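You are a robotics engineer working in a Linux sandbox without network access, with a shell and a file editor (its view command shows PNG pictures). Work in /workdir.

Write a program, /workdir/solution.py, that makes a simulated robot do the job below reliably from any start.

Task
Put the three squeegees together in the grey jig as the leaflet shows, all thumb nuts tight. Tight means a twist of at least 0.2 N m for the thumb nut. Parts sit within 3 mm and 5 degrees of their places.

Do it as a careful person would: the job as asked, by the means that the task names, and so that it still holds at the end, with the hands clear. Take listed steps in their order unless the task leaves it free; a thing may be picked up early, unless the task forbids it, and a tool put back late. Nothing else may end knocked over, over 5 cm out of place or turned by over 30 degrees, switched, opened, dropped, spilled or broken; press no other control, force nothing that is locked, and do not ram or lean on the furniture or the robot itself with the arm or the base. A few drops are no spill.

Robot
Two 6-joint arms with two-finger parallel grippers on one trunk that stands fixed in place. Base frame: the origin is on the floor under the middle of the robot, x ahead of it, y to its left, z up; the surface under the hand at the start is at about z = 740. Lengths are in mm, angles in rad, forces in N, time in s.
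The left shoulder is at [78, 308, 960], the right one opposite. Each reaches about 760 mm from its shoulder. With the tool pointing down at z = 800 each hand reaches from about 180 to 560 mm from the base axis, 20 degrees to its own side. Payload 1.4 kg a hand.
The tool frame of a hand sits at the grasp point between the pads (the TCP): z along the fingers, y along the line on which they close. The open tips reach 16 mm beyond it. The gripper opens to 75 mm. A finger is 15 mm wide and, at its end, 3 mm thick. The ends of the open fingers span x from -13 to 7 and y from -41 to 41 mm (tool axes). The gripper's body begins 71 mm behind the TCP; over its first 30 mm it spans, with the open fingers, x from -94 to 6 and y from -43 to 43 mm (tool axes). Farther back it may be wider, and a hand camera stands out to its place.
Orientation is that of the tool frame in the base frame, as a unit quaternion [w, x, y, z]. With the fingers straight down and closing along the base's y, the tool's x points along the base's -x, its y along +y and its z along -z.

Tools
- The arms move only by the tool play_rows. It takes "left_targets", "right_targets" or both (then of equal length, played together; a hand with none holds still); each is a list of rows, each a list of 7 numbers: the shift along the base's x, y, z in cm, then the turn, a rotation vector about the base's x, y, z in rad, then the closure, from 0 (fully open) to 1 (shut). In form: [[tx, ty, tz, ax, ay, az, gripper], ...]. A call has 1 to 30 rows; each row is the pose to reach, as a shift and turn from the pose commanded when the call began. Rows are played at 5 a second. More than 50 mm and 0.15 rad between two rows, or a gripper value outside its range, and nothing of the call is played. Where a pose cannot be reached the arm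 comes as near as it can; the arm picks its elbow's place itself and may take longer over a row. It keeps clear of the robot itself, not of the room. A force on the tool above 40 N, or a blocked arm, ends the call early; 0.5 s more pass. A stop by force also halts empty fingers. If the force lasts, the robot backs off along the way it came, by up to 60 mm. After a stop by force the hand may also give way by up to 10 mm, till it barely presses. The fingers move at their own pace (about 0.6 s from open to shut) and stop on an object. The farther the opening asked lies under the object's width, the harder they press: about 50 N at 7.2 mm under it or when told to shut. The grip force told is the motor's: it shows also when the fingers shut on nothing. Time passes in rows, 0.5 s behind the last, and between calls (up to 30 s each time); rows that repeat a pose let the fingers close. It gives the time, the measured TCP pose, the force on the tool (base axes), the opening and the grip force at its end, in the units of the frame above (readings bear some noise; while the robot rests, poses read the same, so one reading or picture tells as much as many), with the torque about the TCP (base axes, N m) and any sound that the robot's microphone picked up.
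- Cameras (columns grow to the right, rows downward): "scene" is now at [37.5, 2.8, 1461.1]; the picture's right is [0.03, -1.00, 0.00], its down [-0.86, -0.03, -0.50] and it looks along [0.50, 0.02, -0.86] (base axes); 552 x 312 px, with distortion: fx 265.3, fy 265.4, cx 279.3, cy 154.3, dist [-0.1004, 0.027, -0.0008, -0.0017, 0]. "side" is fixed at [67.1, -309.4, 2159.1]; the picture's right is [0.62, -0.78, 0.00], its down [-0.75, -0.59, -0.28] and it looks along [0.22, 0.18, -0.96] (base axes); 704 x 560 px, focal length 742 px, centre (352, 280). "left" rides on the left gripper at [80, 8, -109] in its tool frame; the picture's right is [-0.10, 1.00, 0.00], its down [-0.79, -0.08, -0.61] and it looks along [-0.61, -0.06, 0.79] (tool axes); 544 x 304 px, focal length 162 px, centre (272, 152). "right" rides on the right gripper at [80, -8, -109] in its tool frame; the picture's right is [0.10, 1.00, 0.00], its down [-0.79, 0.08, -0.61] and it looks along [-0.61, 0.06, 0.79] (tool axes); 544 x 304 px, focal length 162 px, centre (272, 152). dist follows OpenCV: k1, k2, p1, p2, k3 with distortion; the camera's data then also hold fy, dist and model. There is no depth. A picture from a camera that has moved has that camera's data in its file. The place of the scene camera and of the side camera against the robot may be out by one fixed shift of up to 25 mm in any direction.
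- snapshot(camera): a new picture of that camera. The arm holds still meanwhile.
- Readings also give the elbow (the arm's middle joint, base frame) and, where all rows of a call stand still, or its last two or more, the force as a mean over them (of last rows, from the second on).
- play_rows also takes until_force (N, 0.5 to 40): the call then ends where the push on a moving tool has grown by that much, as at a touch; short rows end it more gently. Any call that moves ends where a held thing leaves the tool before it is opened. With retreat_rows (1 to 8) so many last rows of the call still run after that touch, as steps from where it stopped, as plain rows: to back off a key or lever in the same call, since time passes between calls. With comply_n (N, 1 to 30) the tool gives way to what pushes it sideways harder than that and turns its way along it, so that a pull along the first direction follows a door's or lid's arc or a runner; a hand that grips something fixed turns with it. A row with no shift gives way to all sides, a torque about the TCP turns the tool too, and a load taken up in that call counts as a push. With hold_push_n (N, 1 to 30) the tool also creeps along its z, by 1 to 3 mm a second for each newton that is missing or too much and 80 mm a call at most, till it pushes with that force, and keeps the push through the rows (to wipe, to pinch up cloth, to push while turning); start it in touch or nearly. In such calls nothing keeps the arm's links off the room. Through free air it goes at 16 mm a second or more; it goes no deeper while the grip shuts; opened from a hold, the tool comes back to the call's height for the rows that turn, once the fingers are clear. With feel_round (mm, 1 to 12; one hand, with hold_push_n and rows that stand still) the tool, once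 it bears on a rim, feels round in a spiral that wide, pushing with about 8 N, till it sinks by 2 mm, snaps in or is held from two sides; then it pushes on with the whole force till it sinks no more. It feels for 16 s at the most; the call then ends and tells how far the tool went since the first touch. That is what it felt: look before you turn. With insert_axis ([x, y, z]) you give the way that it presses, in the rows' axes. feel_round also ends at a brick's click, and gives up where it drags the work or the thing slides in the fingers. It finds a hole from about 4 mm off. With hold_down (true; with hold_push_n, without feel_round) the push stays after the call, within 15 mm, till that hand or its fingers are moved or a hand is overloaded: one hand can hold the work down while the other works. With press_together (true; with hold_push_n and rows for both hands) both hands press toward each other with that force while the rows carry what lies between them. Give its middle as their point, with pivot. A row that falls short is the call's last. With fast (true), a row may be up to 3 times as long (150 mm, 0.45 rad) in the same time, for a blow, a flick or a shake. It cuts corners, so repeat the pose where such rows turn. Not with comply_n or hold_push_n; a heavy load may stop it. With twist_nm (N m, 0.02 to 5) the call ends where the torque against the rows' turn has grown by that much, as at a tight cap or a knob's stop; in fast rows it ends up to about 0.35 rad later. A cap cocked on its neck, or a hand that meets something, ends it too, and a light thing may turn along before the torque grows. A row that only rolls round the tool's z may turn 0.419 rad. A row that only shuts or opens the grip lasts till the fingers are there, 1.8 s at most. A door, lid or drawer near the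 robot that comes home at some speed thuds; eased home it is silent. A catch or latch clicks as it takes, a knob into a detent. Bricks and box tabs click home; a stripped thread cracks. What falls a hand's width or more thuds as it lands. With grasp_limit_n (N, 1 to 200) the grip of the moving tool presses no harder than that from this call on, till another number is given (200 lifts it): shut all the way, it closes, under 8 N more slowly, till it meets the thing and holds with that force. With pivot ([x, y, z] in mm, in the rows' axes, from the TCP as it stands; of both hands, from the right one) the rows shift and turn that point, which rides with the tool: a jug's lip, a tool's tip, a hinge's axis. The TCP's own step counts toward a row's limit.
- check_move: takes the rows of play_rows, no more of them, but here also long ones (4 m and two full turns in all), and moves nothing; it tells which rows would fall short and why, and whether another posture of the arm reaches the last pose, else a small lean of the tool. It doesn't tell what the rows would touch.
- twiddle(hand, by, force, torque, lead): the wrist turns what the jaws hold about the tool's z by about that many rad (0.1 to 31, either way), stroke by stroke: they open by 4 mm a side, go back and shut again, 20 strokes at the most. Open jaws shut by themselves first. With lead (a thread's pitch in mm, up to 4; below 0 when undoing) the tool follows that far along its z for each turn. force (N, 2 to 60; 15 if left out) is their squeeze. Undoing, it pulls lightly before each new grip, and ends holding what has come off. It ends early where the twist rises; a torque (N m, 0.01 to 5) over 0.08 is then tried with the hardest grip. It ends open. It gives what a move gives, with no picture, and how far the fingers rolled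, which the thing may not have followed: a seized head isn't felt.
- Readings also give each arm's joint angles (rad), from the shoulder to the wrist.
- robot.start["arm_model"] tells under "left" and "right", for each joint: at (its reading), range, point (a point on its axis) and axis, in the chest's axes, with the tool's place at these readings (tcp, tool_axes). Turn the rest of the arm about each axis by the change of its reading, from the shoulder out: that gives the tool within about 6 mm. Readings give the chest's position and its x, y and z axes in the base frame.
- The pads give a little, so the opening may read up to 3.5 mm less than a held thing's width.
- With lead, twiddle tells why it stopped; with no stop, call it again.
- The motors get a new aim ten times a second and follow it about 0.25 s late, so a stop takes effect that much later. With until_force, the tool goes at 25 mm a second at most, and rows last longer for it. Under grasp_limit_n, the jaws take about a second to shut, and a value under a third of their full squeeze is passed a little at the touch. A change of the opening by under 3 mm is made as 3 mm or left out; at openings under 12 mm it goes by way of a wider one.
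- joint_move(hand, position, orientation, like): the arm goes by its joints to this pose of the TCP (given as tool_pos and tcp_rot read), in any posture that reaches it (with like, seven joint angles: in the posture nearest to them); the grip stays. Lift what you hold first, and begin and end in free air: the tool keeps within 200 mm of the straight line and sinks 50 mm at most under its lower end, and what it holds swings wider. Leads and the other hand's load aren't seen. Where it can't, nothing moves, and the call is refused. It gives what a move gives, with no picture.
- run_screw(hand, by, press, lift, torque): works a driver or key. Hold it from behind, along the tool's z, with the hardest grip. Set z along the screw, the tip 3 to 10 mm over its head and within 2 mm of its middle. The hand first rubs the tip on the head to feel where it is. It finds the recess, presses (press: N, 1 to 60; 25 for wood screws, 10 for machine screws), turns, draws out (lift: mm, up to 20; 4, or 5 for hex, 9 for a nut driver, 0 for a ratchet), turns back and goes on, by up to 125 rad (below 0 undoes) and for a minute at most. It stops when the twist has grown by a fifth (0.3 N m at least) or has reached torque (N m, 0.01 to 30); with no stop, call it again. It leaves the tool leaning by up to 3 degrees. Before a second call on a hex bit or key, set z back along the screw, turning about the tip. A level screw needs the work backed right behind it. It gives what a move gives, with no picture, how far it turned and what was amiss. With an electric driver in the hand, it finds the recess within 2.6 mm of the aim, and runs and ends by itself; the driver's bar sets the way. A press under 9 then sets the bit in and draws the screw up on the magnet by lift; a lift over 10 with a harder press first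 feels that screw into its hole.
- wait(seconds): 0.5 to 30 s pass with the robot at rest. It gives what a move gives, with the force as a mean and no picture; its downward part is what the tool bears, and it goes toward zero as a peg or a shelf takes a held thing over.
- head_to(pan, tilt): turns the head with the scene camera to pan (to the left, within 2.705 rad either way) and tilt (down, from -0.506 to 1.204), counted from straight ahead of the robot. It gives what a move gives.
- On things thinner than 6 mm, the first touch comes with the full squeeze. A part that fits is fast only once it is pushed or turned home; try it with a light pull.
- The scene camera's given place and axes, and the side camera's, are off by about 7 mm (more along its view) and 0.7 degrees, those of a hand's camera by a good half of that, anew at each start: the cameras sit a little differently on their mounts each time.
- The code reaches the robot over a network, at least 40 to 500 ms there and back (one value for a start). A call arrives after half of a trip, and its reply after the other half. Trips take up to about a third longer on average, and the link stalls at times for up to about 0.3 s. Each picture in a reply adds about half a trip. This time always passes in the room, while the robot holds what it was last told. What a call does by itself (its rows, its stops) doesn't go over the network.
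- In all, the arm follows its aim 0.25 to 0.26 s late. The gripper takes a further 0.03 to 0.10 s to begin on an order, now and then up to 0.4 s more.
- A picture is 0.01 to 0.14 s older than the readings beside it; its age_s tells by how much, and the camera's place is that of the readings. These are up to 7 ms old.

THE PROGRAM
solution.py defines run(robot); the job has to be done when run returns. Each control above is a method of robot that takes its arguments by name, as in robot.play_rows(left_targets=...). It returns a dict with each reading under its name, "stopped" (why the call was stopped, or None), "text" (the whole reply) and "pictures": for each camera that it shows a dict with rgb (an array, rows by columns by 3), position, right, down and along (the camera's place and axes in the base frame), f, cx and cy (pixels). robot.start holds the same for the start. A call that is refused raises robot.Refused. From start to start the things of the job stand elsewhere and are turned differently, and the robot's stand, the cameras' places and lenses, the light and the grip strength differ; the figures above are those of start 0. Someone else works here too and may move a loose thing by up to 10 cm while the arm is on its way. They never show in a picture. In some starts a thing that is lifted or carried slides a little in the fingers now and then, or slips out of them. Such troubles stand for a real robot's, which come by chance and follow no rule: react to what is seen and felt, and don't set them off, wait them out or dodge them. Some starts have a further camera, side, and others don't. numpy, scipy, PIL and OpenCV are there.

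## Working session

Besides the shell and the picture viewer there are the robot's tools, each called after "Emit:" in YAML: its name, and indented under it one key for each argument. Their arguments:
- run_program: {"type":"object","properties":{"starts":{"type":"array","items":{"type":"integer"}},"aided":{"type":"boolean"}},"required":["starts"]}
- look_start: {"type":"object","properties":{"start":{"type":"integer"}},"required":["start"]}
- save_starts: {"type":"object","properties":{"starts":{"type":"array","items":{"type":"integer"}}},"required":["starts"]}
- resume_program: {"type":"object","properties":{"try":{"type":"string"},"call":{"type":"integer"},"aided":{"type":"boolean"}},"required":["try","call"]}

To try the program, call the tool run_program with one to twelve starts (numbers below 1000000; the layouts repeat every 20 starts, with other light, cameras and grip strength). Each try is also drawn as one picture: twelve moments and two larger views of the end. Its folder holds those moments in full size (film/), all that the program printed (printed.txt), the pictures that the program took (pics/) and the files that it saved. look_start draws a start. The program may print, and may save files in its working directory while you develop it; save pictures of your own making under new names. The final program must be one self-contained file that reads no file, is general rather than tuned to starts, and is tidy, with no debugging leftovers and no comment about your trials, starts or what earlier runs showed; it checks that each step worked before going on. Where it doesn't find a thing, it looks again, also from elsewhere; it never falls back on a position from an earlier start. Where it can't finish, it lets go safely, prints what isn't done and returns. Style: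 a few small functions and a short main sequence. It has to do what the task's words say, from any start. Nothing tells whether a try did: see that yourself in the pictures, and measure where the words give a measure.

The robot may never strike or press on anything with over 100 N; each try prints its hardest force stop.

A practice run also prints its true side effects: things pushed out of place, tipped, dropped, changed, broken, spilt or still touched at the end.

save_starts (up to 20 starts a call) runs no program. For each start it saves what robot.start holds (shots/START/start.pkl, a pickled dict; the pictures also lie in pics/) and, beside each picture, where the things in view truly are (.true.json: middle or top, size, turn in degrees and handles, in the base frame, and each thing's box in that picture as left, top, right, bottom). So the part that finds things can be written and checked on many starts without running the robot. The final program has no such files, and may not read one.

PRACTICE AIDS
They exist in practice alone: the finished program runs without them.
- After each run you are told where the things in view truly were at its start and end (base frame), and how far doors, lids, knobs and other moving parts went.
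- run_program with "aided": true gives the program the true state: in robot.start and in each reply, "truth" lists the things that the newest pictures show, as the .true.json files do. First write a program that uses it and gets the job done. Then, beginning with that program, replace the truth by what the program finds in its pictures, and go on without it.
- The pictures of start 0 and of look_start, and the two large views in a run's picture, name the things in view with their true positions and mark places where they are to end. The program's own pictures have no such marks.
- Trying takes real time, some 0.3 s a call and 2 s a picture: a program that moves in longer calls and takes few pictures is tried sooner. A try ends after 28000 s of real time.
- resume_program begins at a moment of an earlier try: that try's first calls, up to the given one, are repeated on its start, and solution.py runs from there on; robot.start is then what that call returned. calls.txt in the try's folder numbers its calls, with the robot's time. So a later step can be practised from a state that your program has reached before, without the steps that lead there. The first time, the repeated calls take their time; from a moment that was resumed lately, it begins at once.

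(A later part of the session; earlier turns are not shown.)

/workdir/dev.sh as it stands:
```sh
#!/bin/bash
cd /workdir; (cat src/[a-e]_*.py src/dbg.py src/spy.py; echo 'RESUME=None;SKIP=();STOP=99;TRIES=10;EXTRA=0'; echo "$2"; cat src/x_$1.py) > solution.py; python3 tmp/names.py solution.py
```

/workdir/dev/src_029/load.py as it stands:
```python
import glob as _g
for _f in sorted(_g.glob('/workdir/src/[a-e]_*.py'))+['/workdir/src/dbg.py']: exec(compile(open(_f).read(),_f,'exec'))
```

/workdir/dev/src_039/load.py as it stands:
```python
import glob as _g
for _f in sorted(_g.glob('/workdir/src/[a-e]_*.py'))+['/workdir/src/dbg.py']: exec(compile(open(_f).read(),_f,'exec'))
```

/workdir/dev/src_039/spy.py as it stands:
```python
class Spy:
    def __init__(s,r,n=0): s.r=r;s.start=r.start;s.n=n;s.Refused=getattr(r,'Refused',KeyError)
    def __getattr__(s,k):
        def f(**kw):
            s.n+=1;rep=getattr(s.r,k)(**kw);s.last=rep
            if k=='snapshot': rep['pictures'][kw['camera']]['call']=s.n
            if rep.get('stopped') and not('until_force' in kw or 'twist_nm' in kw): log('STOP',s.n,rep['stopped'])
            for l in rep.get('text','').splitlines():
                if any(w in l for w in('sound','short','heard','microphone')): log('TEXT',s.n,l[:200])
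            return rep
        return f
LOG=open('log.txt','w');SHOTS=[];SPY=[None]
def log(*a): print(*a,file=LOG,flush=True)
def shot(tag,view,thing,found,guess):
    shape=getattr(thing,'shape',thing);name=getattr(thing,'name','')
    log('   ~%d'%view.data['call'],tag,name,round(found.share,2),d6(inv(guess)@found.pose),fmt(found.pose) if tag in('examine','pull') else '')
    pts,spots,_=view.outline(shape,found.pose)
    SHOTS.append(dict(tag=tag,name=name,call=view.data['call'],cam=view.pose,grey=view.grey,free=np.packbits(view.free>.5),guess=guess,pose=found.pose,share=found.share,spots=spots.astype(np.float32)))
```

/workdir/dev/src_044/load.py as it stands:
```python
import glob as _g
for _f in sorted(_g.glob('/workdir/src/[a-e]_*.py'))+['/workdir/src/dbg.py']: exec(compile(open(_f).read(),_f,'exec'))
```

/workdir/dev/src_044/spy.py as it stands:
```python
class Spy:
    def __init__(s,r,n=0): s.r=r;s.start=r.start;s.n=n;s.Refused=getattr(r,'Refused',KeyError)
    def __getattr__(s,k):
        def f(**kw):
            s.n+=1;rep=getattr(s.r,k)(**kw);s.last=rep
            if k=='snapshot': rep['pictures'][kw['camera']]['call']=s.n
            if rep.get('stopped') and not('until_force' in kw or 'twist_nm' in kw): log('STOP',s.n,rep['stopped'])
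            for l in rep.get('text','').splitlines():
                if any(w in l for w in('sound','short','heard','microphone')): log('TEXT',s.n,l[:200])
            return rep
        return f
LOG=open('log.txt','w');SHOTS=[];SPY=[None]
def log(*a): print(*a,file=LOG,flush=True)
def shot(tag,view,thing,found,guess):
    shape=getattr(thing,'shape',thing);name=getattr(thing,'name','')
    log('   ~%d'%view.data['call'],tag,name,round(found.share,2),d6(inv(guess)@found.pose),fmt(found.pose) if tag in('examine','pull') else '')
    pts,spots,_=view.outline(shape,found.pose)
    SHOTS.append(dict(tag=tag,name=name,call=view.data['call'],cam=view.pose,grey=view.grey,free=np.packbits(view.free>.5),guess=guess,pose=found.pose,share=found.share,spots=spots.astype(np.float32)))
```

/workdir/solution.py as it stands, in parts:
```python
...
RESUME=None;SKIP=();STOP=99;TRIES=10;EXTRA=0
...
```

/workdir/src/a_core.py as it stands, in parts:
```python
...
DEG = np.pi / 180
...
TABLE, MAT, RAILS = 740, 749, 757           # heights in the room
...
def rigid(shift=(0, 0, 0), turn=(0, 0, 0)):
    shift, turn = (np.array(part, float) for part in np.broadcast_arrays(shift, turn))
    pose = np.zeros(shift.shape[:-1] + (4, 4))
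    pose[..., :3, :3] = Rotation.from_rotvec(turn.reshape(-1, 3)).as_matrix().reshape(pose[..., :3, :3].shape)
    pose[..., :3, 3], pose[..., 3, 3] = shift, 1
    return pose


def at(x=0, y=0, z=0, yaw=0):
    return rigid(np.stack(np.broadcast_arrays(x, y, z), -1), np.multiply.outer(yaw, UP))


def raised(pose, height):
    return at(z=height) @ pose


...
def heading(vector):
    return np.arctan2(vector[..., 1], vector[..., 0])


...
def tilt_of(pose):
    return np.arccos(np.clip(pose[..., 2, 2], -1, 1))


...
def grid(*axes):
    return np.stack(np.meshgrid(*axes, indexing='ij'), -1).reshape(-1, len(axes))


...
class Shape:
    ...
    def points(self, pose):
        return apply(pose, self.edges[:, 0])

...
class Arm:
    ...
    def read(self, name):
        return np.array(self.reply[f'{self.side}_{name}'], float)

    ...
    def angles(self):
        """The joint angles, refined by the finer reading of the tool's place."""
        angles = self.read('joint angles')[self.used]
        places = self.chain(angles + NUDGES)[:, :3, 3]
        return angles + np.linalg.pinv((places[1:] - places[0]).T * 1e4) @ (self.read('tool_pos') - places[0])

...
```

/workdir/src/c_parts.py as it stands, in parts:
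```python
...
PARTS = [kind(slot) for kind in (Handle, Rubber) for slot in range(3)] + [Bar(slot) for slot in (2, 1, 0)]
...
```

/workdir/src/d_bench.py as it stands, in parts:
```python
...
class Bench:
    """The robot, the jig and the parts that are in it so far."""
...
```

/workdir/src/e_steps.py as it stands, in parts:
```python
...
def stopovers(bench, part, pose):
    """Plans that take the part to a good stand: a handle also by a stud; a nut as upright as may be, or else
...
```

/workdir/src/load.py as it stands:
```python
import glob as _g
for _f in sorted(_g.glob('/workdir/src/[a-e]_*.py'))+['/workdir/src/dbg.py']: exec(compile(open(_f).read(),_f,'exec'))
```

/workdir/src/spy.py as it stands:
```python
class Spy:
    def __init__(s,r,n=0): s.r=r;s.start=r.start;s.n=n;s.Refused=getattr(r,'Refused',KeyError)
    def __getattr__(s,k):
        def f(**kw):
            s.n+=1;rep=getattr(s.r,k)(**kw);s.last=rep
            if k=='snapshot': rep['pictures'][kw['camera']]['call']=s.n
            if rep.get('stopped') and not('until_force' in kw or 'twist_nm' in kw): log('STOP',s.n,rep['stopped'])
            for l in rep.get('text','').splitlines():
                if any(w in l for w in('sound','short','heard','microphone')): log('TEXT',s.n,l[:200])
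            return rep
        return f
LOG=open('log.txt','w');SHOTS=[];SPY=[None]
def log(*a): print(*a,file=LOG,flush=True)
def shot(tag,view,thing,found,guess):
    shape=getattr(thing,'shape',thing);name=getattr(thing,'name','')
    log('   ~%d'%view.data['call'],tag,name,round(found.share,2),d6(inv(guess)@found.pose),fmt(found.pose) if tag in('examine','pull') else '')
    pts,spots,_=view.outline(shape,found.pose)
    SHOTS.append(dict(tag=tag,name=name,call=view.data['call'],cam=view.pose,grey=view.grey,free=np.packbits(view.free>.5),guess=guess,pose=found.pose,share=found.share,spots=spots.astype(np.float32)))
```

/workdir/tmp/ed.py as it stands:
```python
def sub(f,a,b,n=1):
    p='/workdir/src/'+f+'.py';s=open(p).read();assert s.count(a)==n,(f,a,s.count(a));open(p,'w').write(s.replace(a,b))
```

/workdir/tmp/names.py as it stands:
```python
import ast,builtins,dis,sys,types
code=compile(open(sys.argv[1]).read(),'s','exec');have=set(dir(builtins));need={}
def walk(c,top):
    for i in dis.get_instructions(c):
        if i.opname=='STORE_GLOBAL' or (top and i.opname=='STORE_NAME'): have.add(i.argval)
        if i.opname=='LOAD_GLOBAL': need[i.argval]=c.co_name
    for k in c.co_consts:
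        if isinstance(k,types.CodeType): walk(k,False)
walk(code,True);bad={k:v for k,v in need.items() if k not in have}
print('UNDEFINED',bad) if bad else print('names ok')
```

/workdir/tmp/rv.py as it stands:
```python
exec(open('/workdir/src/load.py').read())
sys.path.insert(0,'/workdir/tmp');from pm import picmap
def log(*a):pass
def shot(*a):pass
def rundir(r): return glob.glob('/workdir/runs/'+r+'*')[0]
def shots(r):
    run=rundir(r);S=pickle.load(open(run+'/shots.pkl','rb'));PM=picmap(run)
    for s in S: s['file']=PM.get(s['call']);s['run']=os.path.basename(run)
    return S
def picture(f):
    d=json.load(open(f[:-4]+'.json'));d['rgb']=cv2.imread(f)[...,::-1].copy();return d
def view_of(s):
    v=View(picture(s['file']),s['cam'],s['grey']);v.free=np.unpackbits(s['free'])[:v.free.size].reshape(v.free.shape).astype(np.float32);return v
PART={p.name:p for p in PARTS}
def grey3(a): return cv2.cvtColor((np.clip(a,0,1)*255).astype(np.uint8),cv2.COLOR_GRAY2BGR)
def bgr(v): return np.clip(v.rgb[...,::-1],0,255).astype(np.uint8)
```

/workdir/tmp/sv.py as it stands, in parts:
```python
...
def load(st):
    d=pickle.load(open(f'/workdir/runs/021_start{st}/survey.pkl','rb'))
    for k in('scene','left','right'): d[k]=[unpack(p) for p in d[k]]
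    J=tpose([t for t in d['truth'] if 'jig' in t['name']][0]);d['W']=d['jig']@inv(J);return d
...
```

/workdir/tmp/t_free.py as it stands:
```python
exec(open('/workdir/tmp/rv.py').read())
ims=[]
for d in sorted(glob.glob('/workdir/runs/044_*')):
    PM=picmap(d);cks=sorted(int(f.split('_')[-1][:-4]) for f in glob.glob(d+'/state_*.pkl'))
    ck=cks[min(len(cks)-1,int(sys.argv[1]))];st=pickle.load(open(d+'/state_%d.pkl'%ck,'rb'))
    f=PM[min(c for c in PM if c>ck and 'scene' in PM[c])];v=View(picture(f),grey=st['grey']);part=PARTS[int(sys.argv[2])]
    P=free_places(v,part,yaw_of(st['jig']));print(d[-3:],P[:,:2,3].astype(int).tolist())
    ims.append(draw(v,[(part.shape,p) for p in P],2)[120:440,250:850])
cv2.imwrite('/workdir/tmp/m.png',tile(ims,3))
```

View /workdir/tmp/m.png

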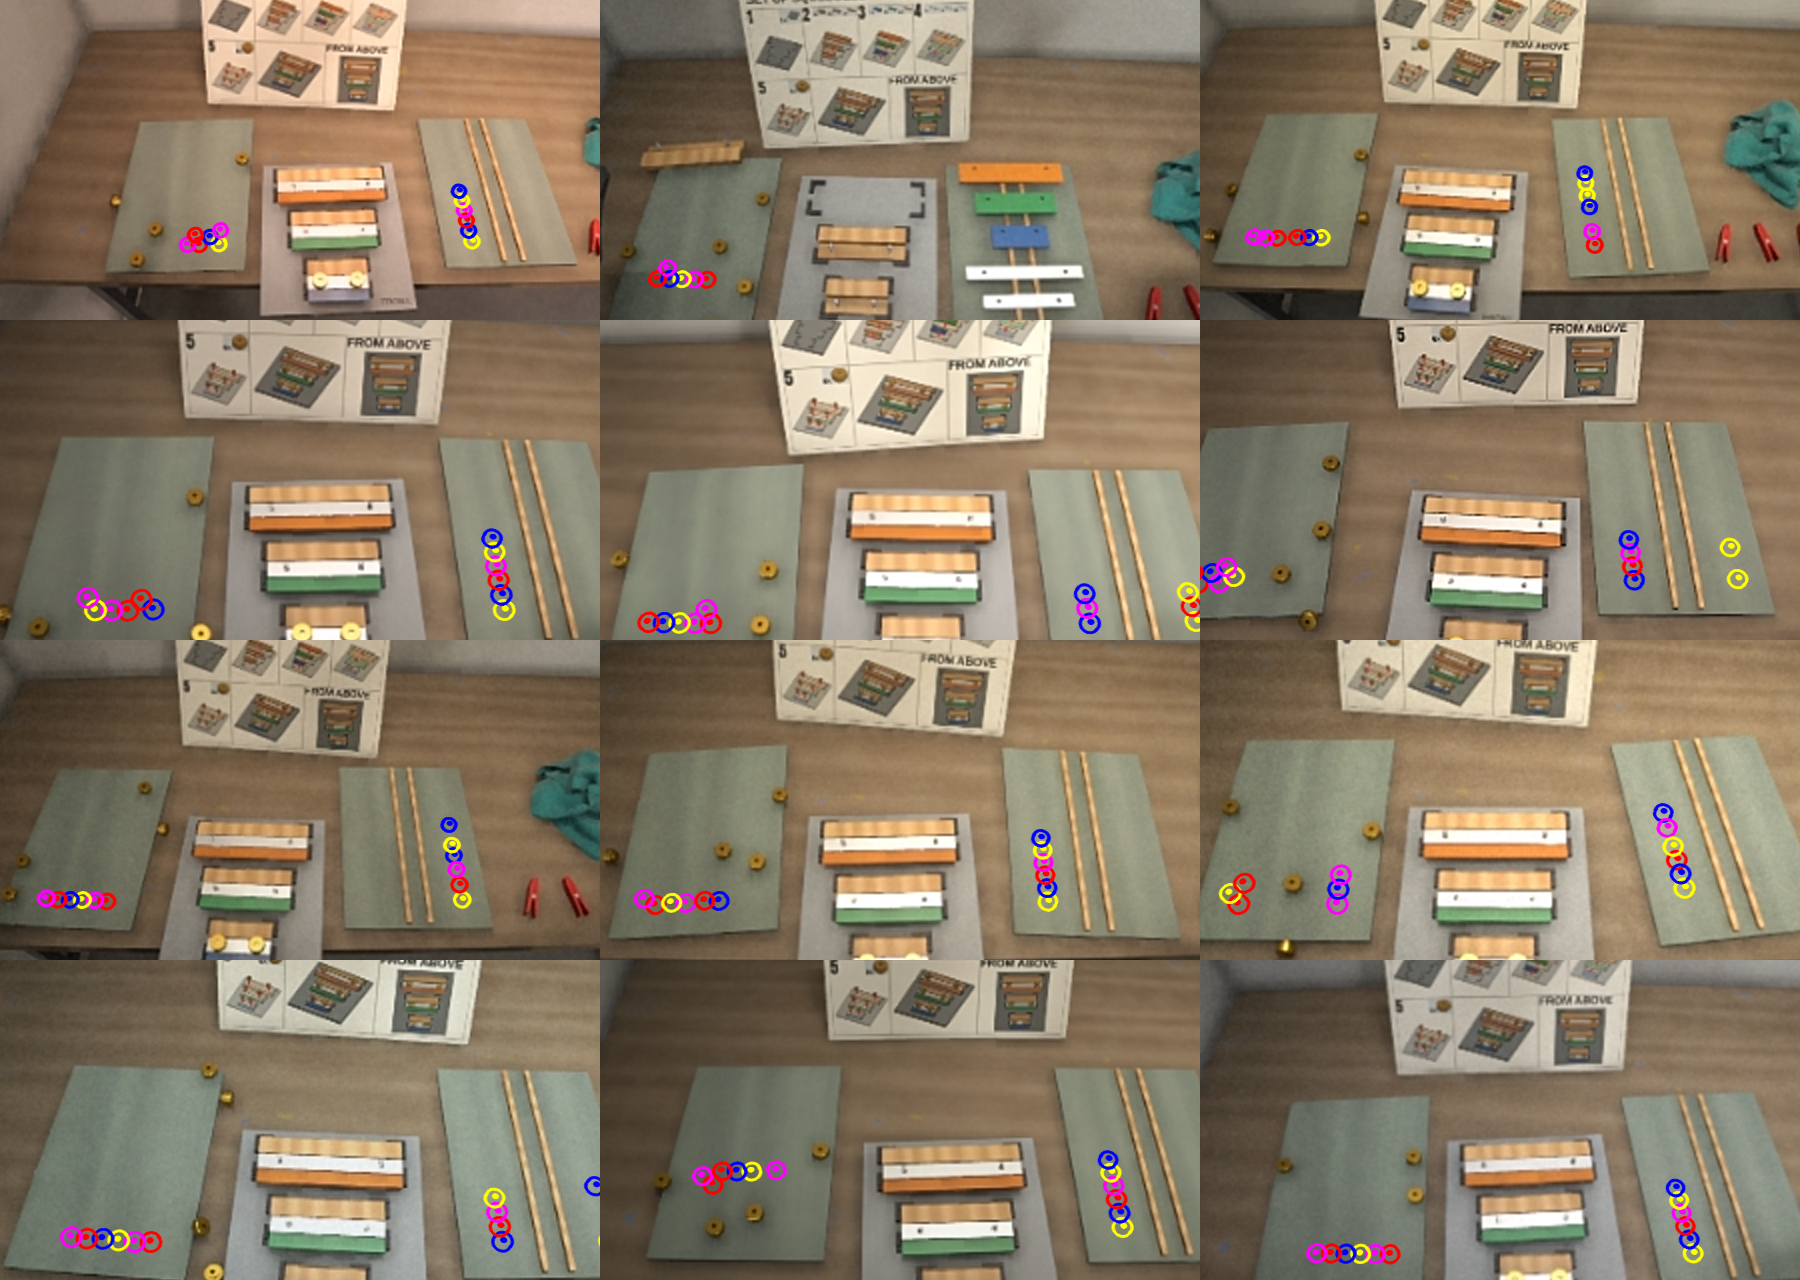

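```bash
cd /workdir && python3 tmp/t_free.py 3 2; cat > tmp/t_right3.py <<'E'
exec(open('/workdir/tmp/rv.py').read())
class R: start=pickle.load(open('/workdir/shots/0/start.pkl','rb'))
b=Bench(R());b.overview=lambda:None;b.jig=at(375,0,740,-np.pi/2);b.arms[0].wall=570;n=PARTS[9];b.fitted=PARTS[:9]
SX=float(sys.argv[2])
def free_places(view,part,yaw): return at(*grid([SX],[230,300,-260]).T,MAT,yaw)
for x,y in eval(sys.argv[1]):
  o=[]
  for tilt,yaw in [(0,0),(180,0)]+[(t,a) for t in(50,90) for a in(0,90,180,270)]:
    P=at(x,y,0,yaw*DEG)@rigid(turn=(0,tilt*DEG,0));P=raised(P,740-n.shape.points(P)[:,2].min());s='%d/%d:'%(tilt,yaw)
    for k in range(4):
        pl=next(filter(None,stopovers(b,n,P)),None)
        if not pl: s+='X';break
        P=pl.goal;t=round(tilt_of(P)/DEG);s+='%d>'%t
        if t<40: break
        if 90<t<180: P=at(*P[:2,3],MAT+12,heading(P[:3,2]))@rigid(turn=(0,np.pi/2,0))
    o.append(s)
  print(x,y,*o,flush=True)
E
(python3 tmp/t_right3.py "[(209,330),(210,391),(203,273)]" 309 > tmp/o1 & python3 tmp/t_right3.py "[(300,160),(560,400),(520,150)]" 380 > tmp/o2; wait; cat tmp/o1 tmp/o2)
```

```text
400 [[475, 244], [495, 254], [505, 234], [517, 260], [539, 264], [475, 266]]
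402 [[433, 392], [485, 396], [463, 396], [427, 370], [309, 396]]
404 [[507, 400], [527, 410], [485, 392], [419, 392], [441, 390], [463, 390]]
408 [[421, 268], [431, 288], [443, 268], [453, 288], [475, 292], [497, 294]]
409 [[463, 284], [471, 306], [449, 304], [483, 274]]
410 [[533, 392], [519, 410], [497, 410], [475, 410], [541, 414], [453, 410]]
411 [[483, 408], [505, 406], [527, 406], [461, 402], [439, 402], [407, 404]]
413 [[521, 346], [543, 348], [511, 326]]
414 [[545, 296], [485, 320]]
415 [[505, 264], [521, 280], [535, 262], [377, 274], [499, 286], [543, 284]]
416 [[541, 248], [543, 226], [501, 254], [445, 246]]
419 [[329, 244], [343, 262], [319, 264], [365, 268], [351, 240], [391, 270]]
209 330 0/0:0> 180/0:180>105>20> 50/0:0> 50/90:0> 50/180:50>0> 50/270:0> 90/0:30> 90/90:30> 90/180:90>20> 90/270:30>
210 391 0/0:0> 180/0:180>105>20> 50/0:0> 50/90:0> 50/180:30> 50/270:0> 90/0:30> 90/90:50>0> 90/180:90>20> 90/270:30>
203 273 0/0:0> 180/0:180>105>20> 50/0:0> 50/90:30> 50/180:50>0> 50/270:30> 90/0:30> 90/90:30> 90/180:90>20> 90/270:30>
300 160 0/0:0> 180/0:110>20> 50/0:0> 50/90:0> 50/180:0> 50/270:0> 90/0:30> 90/90:30> 90/180:50>0> 90/270:50>0>
560 400 0/0:0> 180/0:110>20> 50/0:30> 50/90:0> 50/180:0> 50/270:0> 90/0:90>20> 90/90:50>0> 90/180:30> 90/270:30>
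520 150 0/0:0> 180/0:110>20> 50/0:20> 50/90:0> 50/180:0> 50/270:0> 90/0:90>20> 90/90:30> 90/180:30> 90/270:50>0>
```

View /workdir/tmp/m.png

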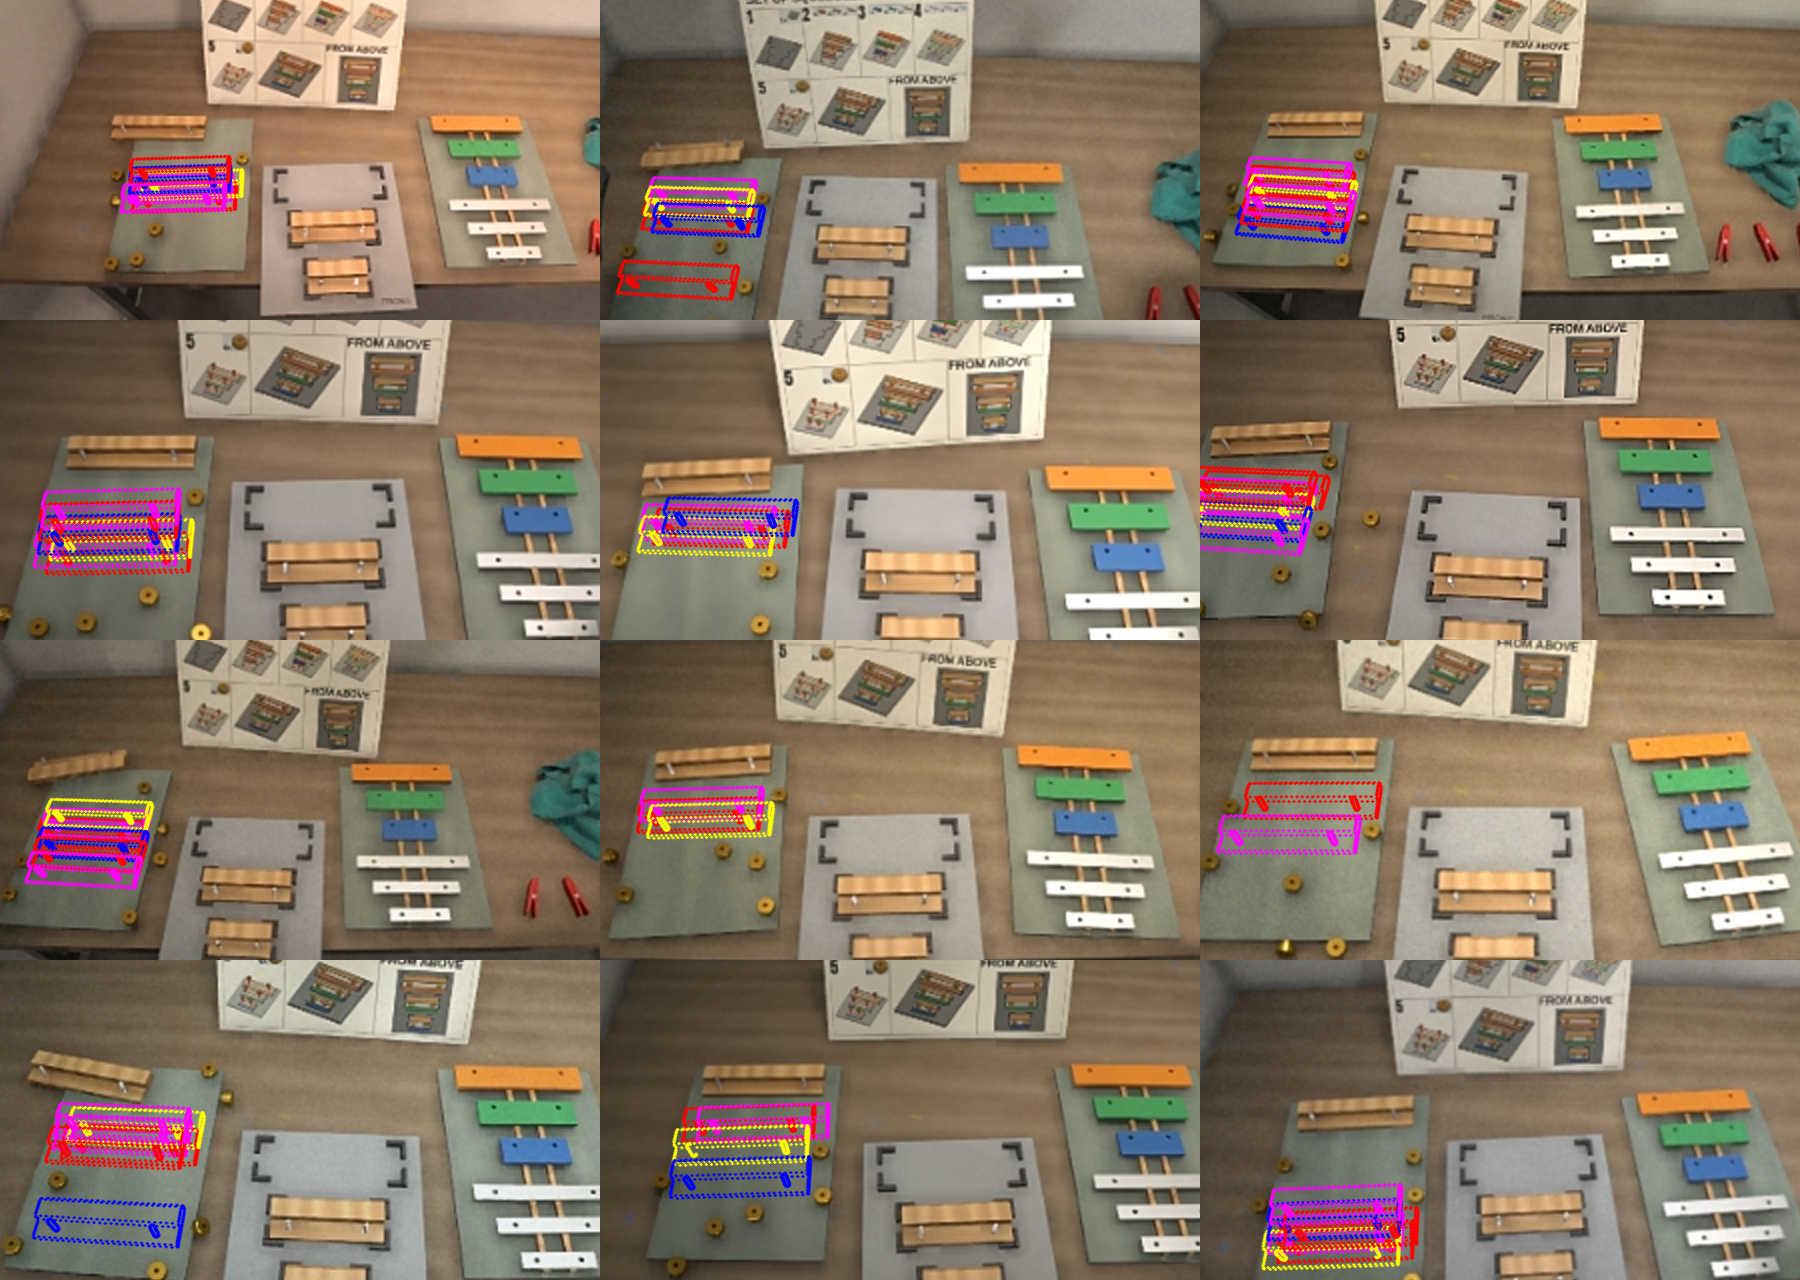

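```bash
cd /workdir && cd tmp && python3 - <<'E'
from ed import sub
sub('x_dev',"%RESUME,'rb'));spy=Spy(robot,RESUME[1])","%RESUME[:2],'rb'));spy=Spy(robot,RESUME[-1])")
sub('x_dev',"    else: b=Bench","        for a in b.arms if len(RESUME)>2 else (): a.aim=a.angles();a.closure=1. if a.read('gripper_force')>5 else float(np.clip(1-a.read('grip_width')/75,0,1))\n    else: b=Bench")
sub('e_steps',"tries=10","tries=14")
E
cd ..; sed -i 's/TRIES=10/TRIES=14/' dev.sh; ./dev.sh dev 'RESUME=("044_start409",375);TRIES=7'
```

```text
names ok
```

Emit:
resume_program:
  try: "044_start409"
  call: 375

```text
start 409: the program ran to its end; ended at 2760 s after 823 calls; force stops 0; side effects: none; picture: runs/045_start409/film.png
truly, at the start (base frame, mm): squeegee jig middle [400.0, 0.0, 752.0], turned -90.0 degrees; long squeegee handle middle [548.0, 328.0, 766.0], turned -87.0 degrees; orange squeegee rubber middle [544.0, -301.0, 760.0], turned -90.0 degrees; long clamp bar middle [341.0, -301.0, 759.0], turned -90.0 degrees; medium squeegee handle middle [448.0, 299.0, 766.0], turned -87.0 degrees; green squeegee rubber middle [476.0, -301.0, 760.0], turned -90.0 degrees; medium clamp bar middle [291.0, -301.0, 759.0], turned -90.0 degrees; short squeegee handle middle [361.0, 294.0, 766.0], turned -87.0 degrees; blue squeegee rubber middle [408.0, -301.0, 760.0], turned -90.0 degrees; short clamp bar middle [241.0, -301.0, 759.0], turned -90.0 degrees; thumb nut middle [308.0, 209.0, 757.0], turned -73.0 degrees; thumb nut middle [209.0, 402.0, 751.0], turned -26.0 degrees; thumb nut middle [407.0, 432.0, 750.0], turned 36.0 degrees; thumb nut middle [389.0, 209.0, 757.0], turned -154.0 degrees; thumb nut middle [209.0, 330.0, 753.0], turned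 -86.0 degrees; thumb nut middle [221.0, 216.0, 752.0], turned -24.0 degrees
truly, at the end (base frame, mm): squeegee jig middle [379.0, -3.0, 752.0], turned -91.0 degrees; long squeegee handle middle [479.0, -5.0, 773.0], turned -91.0 degrees; orange squeegee rubber middle [455.0, -5.0, 768.0], turned -92.0 degrees; long clamp bar middle [464.0, -5.0, 774.0], turned 89.0 degrees; medium squeegee handle middle [384.0, -3.0, 773.0], turned -92.0 degrees; green squeegee rubber middle [360.0, -2.0, 768.0], turned -92.0 degrees; medium clamp bar middle [369.0, -3.0, 774.0], turned 88.0 degrees; short squeegee handle middle [289.0, -1.0, 773.0], turned -92.0 degrees; blue squeegee rubber middle [265.0, -1.0, 768.0], turned -92.0 degrees; short clamp bar middle [274.0, -2.0, 774.0], turned 88.0 degrees; thumb nut middle [370.0, 48.0, 785.0], turned -97.0 degrees; thumb nut middle [274.0, 29.0, 785.0], turned -102.0 degrees; thumb nut middle [273.0, -31.0, 785.0], turned -95.0 degrees; thumb nut middle [367.0, -52.0, 785.0], turned -161.0 degrees; thumb nut middle [465.0, 65.0, 785.0], turned 101.0 degrees; thumb nut middle [462.0, -75.0, 785.0], turned -66.0 degrees
real 3290 cpu 156
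```

```bash
cd /workdir; ls runs | tail -3; python3 tmp/rep.py 045; grep -E "^(==| plan|TROUBLE|TEXT)|felt" runs/045_start409/log.txt | cut -c1-190
```

```text
044_start416
044_start419
045_start409
045_start409 steps 19 stopovers 0 pulls 0 hops 0 last: withdraw
    [376 place short left nut] TEXT  left hand : row  (row : the arm would meet the robot's body; short by
    [894 place long left nut] TEXT  left hand : row  (row : the arm would meet the robot's body; short by
== place short squeegee's left nut t 652.4
TEXT 384 left hand out of reach, approached as far as the arm can: row 13 (row 13: the arm would meet the robot's body; short by 3.0 mm and 0.157 rad)
 plan short squeegee's left nut left 26 (202.6 390.8 766.6 y-0.0 t0.0 15.0) (309.0 356.0 752.3 y20.0 t0.0 -30.0) (306.6 355.1 769.5 y20.0 t-0.0 35.0) 1.39
== place short squeegee's left nut t 717.9
 plan short squeegee's left nut left 26 (308.9 358.9 773.1 y40.0 t0.0 -0.0) (272.4 14.1 776.0 y-50.1 t0.0 0.0) (271.1 15.6 796.0 y-50.1 t0.0 0.0) 0.05
  felt 14.5
== tighten short squeegee's left nut t 774.3
== place short squeegee's right nut t 995.7
 plan short squeegee's right nut left 26 (404.5 422.0 766.1 y85.0 t-5.1 9.3) (309.0 356.0 748.5 y20.0 t0.0 0.0) (305.8 354.9 767.0 y20.0 t-0.0 -10.0) 0.29
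== place short squeegee's right nut t 1060.5
 plan short squeegee's right nut left 26 (307.3 355.9 772.3 y0.0 t0.0 -0.0) (273.0 -45.6 775.9 y-50.2 t0.1 0.0) (271.7 -44.1 795.9 y-50.2 t0.1 0.0) 0.05
  felt 14.0
== tighten short squeegee's right nut t 1128.8
== place medium squeegee's left nut t 1361.2
 plan medium squeegee's left nut left 26 (304.5 198.3 769.8 y-20.0 t-0.0 -0.0) (368.5 34.8 776.0 y-30.4 t0.1 -0.0) (366.8 35.8 796.0 y-30.4 t0.1 -0.0) 0.05
  felt 13.3
== tighten medium squeegee's left nut t 1449.0
== place medium squeegee's right nut t 1669.2
 plan medium squeegee's right nut left 26 (385.8 197.8 771.3 y-20.0 t-0.0 -0.0) (368.0 -65.2 776.0 y-10.5 t0.0 -0.0) (366.0 -64.9 796.0 y-10.5 t0.0 -0.0) 0.06
  felt 15.1
== tighten medium squeegee's right nut t 1739.5
== place long squeegee's left nut t 1971.0
TEXT 902 left hand out of reach, approached as far as the arm can: row 15 (row 15: the arm would meet the robot's body; short by 1.0 mm and 0.07 rad)
TEXT 904 left hand out of reach, approached as far as the arm can: row 2 (row 2: the arm would meet the robot's body; short by 7.0 mm and 0.14 rad)
 plan long squeegee's left nut left 26 (202.7 317.6 763.5 y10.0 t0.0 15.0) (309.0 272.0 761.0 y71.1 t0.0 -90.0) (305.9 263.1 769.1 y71.1 t0.0 25.0) 0.94
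TEXT 907 left hand out of reach, approached as far as the arm can: row 1 (row 1: the arm would meet the robot's body; short by 21.0 mm and 0.07 rad)
== place long squeegee's left nut t 2041.3
 plan long squeegee's left nut left 26 (306.5 257.9 771.1 y-110.0 t-0.0 35.0) (309.0 334.0 752.3 y40.0 t0.0 30.0) (308.4 333.5 767.2 y40.0 t0.0 -35.0) 2.36
== place long squeegee's left nut t 2103.6
 plan long squeegee's left nut left 26 (306.7 332.2 771.9 y40.0 t0.0 -0.0) (463.9 53.9 776.1 y9.5 t0.0 -0.1) (461.9 53.6 796.1 y9.5 t0.0 -0.1) 0.06
  felt 13.3
== tighten long squeegee's left nut t 2163.7
== place long squeegee's right nut t 2387.0
 plan long squeegee's right nut left 26 (213.5 205.2 763.2 y10.0 t0.0 5.0) (309.0 206.0 751.1 y-20.0 t0.0 -20.0) (308.2 206.3 769.1 y-20.0 t0.0 35.0) 1.19
== place long squeegee's right nut t 2458.1
 plan long squeegee's right nut left 26 (313.4 207.6 768.7 y-40.0 t0.0 -20.0) (462.6 -86.6 776.0 y-50.6 t0.1 0.0) (459.5 -82.8 794.8 y-50.7 t0.1 -20.0) 0.83
  felt 14.1
== tighten long squeegee's right nut t 2520.8
== return_jig t 2749.9
== withdraw t 2757.6
```

```bash
cd /workdir && grep -n -B16 -A14 "does not sit" runs/044_start411/log.txt | cut -c1-170; grep -h -A1 "^  down" runs/044*/log.txt runs/045*/log.txt | grep -B1 "jig\b" | grep down | wc -l; cat tmp/t_down2.py
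```

```text
653-   ~948 seat  0.69 [-0.3 0.5 0.1 | 0.0 -0.0 -0.1] 
654-   settled 2 [-0.09  0.05 -0.98]
655-  lowered [-1.0 -1.1 7.7 | -0.3 0.2 -0.1] [-2.4 -0.1  0.4] True
656-  felt 15.8
657-   ~955 hold long squeegee's left nut 0.54 [4.2 0.1 0.0 | -0.0 -0.0 -0.0] 
658-   ~955 jig  0.68 [1.2 -1.1 0.2 | -0.2 0.1 -0.2] 
659-   ~955 seat  0.62 [-0.3 0.4 0.0 | 0.0 -0.0 -0.1] 
660-   settled 2 [ 0.2   0.61 -0.66]
661-  lowered [-0.0 0.1 3.1 | -0.1 0.2 0.1] [-1.5  0.5 -1.5] True
662-   ~960 hold long squeegee's left nut 0.64 [0.5 0.2 -0.0 | -0.0 0.0 -0.0] 
663-   ~960 jig  0.64 [0.0 0.1 1.1 | -0.3 -0.2 0.0] 
664-   ~960 seat  0.58 [0.1 -0.2 -0.0 | 0.0 0.0 0.2] 
665-  down 2.76 5.7 [-2.8 0.2 5.7 | -0.0 -0.1 -0.3]
666-   ~964 jig  0.65 [-1.0 1.0 -0.9 | 0.5 0.2 0.1] 
667-   ~964 seat  0.63 [0.1 0.3 -0.0 | 0.0 -0.0 0.0] 
668-   ~964 seated long squeegee's left nut 0.75 [-0.1 -1.0 12.0 | 0.2 1.0 0.0] 
669:TROUBLE the long squeegee's left nut does not sit in its place
670-== place long squeegee's left nut t 1919.8
671-jig (369.9 105.0 740.0 y-92.4 t-0.0 -0.0) 0.76
672-  beyond 5.9
673-  spotted (457.7 171.7 775.9 y27.7 t-0.0 0.1)
674-   ~969 examine long squeegee's left nut 0.25 [-0.9 -1.0 8.4 | 0.0 -0.1 -27.7] (457.3 170.4 784.3 y0.0 t0.0 0.0)
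675-   ~971 examine long squeegee's left nut 0.25 [-0.9 -1.0 8.4 | 0.0 -0.1 -27.7] (457.3 170.4 784.3 y0.0 t0.0 0.0)
676-   ~973 jig  0.59 [1.9 -1.1 0.3 | 0.2 0.8 0.0] 
677-   ~973 seat  0.58 [0.1 -0.3 -0.0 | -0.0 0.0 0.4] 
678-   ~973 seated long squeegee's left nut 0.89 [-0.3 0.6 6.1 | -0.0 -1.3 0.0] 
679-CHECKPOINT 974
680-== tighten long squeegee's left nut t 1946.9
681-   ~976 jig  0.66 [0.2 0.8 -0.6 | 0.1 -0.7 -0.1] 
682-   ~976 seat  0.75 [0.2 -0.3 0.0 | 0.0 -0.0 0.3] 
683-   ~978 jig  0.64 [-0.1 -0.2 -0.3 | 0.0 -0.1 0.1] 
165
import sys,glob,re,numpy as np,collections
np.set_printoptions(precision=2,suppress=True)
D=collections.defaultdict(list)
for d in sorted(sum([glob.glob('/workdir/runs/'+r+'*') for r in sys.argv[1:]],[])):
    seq=[]
    for l in open(d+'/log.txt').readlines()+['== x y t 0']:
        if l.startswith('=='):
            if seq: D[kind].append([len(seq)]+seq[-1])
            kind=l.split(' t ')[0].split()[-1];seq=[]
        if l.startswith('  down'): seq.append([float(x) for x in re.search(r'\[(.*?)\]',l)[1].replace('|','').split()])
for k,v in D.items():
    v=np.array(v);print(k,'hops',np.bincount(v[:,0].astype(int))[1:]);v=v[v[:,0]<14];print('   mean',v[:,1:].mean(0),'sd',v[:,1:].std(0),'zmax',v[:,3].max())
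```

```bash
cd /workdir && cat > tmp/t_slip.py <<'E'
import glob,re,sys
for d in sorted(sum([glob.glob('/workdir/runs/'+r+'*') for r in sys.argv[1:]],[])):
    try: L=open(d+'/log.txt').read().splitlines()
    except: continue
    for i,l in enumerate(L):
        if l.startswith('STOP') and 'left the tool' in l:
            j=max(k for k in range(i) if L[k].startswith('=='))
            if 'place' not in L[j]: continue
            g=max(k for k in range(i) if 'gripped' in L[k]);pc=max(int(m) for x in L[:g] for m in re.findall(r'~(\d+)',x))
            e=next((k for k in range(i,len(L)) if L[k].startswith('CHECKPOINT')),None)
            ex=next((x for x in L[i:] if ' examine' in x),'')
            print(d[-12:],L[j][9:].split(' t ')[0],'call+%d'%(int(l.split()[1])-pc),re.search(r'row \d+',l)[0],'tries',sum(x.startswith('==') for x in L[i:e]),'ok' if e else 'FAILED',re.sub(r'.* (0\.\d+) \[.*\]',r'\1',ex))
E
python3 tmp/t_slip.py 03 04
```

```text
036_start200 long handle call+4 row 1 tries 4 ok 0.84 (634.4 337.0 752.1 y-91.3 t0.8 0.5)
036_start200 long handle call+4 row 3 tries 3 ok 0.84 (626.1 328.6 751.6 y-91.1 t1.0 0.6)
036_start200 medium squeegee's right nut call+4 row 5 tries 1 ok 0.98 (419.2 256.7 750.3 y0.0 t0.7 -0.9)
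036_start202 short bar call+4 row 7 tries 1 ok 0.58 (289.5 -180.8 749.7 y89.5 t-3.3 2.5)
036_start204 medium bar call+3 row 3 tries 1 ok 0.79 (380.1 -246.5 756.5 y88.7 t-1.0 0.7)
036_start204 short squeegee's right nut call+4 row 9 tries 3 ok 0.75 (482.2 519.4 749.1 y63.4 t-5.1 7.6)
036_start206 short handle call+4 row 14 tries 1 ok 0.62 (486.8 338.9 750.8 y-86.0 t0.7 -1.0)
036_start209 short handle call+4 row 13 tries 1 ok 0.62 (436.7 311.0 751.9 y-87.6 t-0.1 -0.9)
036_start209 medium bar call+4 row 5 tries 1 ok 0.77 (287.4 -309.5 756.2 y96.7 t-1.3 0.4)
039_start305 short handle call+4 row 14 tries 1 ok 0.66 (456.0 87.2 761.0 y88.4 t-3.0 5.1)
039_start305 medium handle call+4 row 3 tries 1 ok 0.29 (572.1 398.3 775.7 y96.6 t-12.8 -5.6)
039_start309 medium handle call+4 row 6 tries 1 ok 0.47 (414.0 274.2 755.8 y-81.8 t-6.6 1.1)
039_start312 medium bar call+4 row 4 tries 1 ok 0.74 (369.4 -205.1 757.2 y90.4 t-1.1 0.2)
039_start313 short handle call+4 row 13 tries 1 ok 0.64 (384.1 299.7 750.5 y104.0 t-0.0 -0.5)
039_start313 short squeegee's left nut call+5 row 3 tries 3 ok 0.28 (565.8 195.4 749.4 y0.0 t0.0 0.0)
039_start313 short squeegee's right nut call+4 row 1 tries 6 FAILED 0.25 (365.8 191.9 751.9 y0.0 t0.0 0.0)
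039_start315 medium squeegee's left nut call+3 row 3 tries 0 FAILED 
043_start309 medium rubber call+4 row 5 tries 1 ok 0.96 (485.5 -275.7 755.2 y-89.8 t0.7 -4.8)
043_start318 medium squeegee's right nut call+4 row 4 tries 1 ok 0.29 (476.9 333.2 751.4 y0.0 t0.0 0.0)
044_start402 long handle call+5 row 6 tries 9 FAILED 0.33 (580.4 93.0 765.2 y-85.1 t-0.1 0.2)
044_start408 short squeegee's left nut call+3 row 3 tries 1 ok 0.26 (313.7 290.5 751.7 y0.0 t0.0 0.0)
044_start408 long squeegee's right nut call+5 row 4 tries 9 FAILED 0.25 (304.3 198.5 766.6 y80.0 t-180.0 -0.0)
044_start415 short squeegee's left nut call+4 row 5 tries 1 ok 0.29 (341.0 398.2 753.1 y0.0 t0.0 0.0)
044_start416 medium squeegee's left nut call+5 row 7 tries 1 ok 0.29 (360.6 272.0 750.0 y0.0 t0.0 0.0)
```

```bash
cd /workdir && ./dev.sh dev
```

```text
names ok
```

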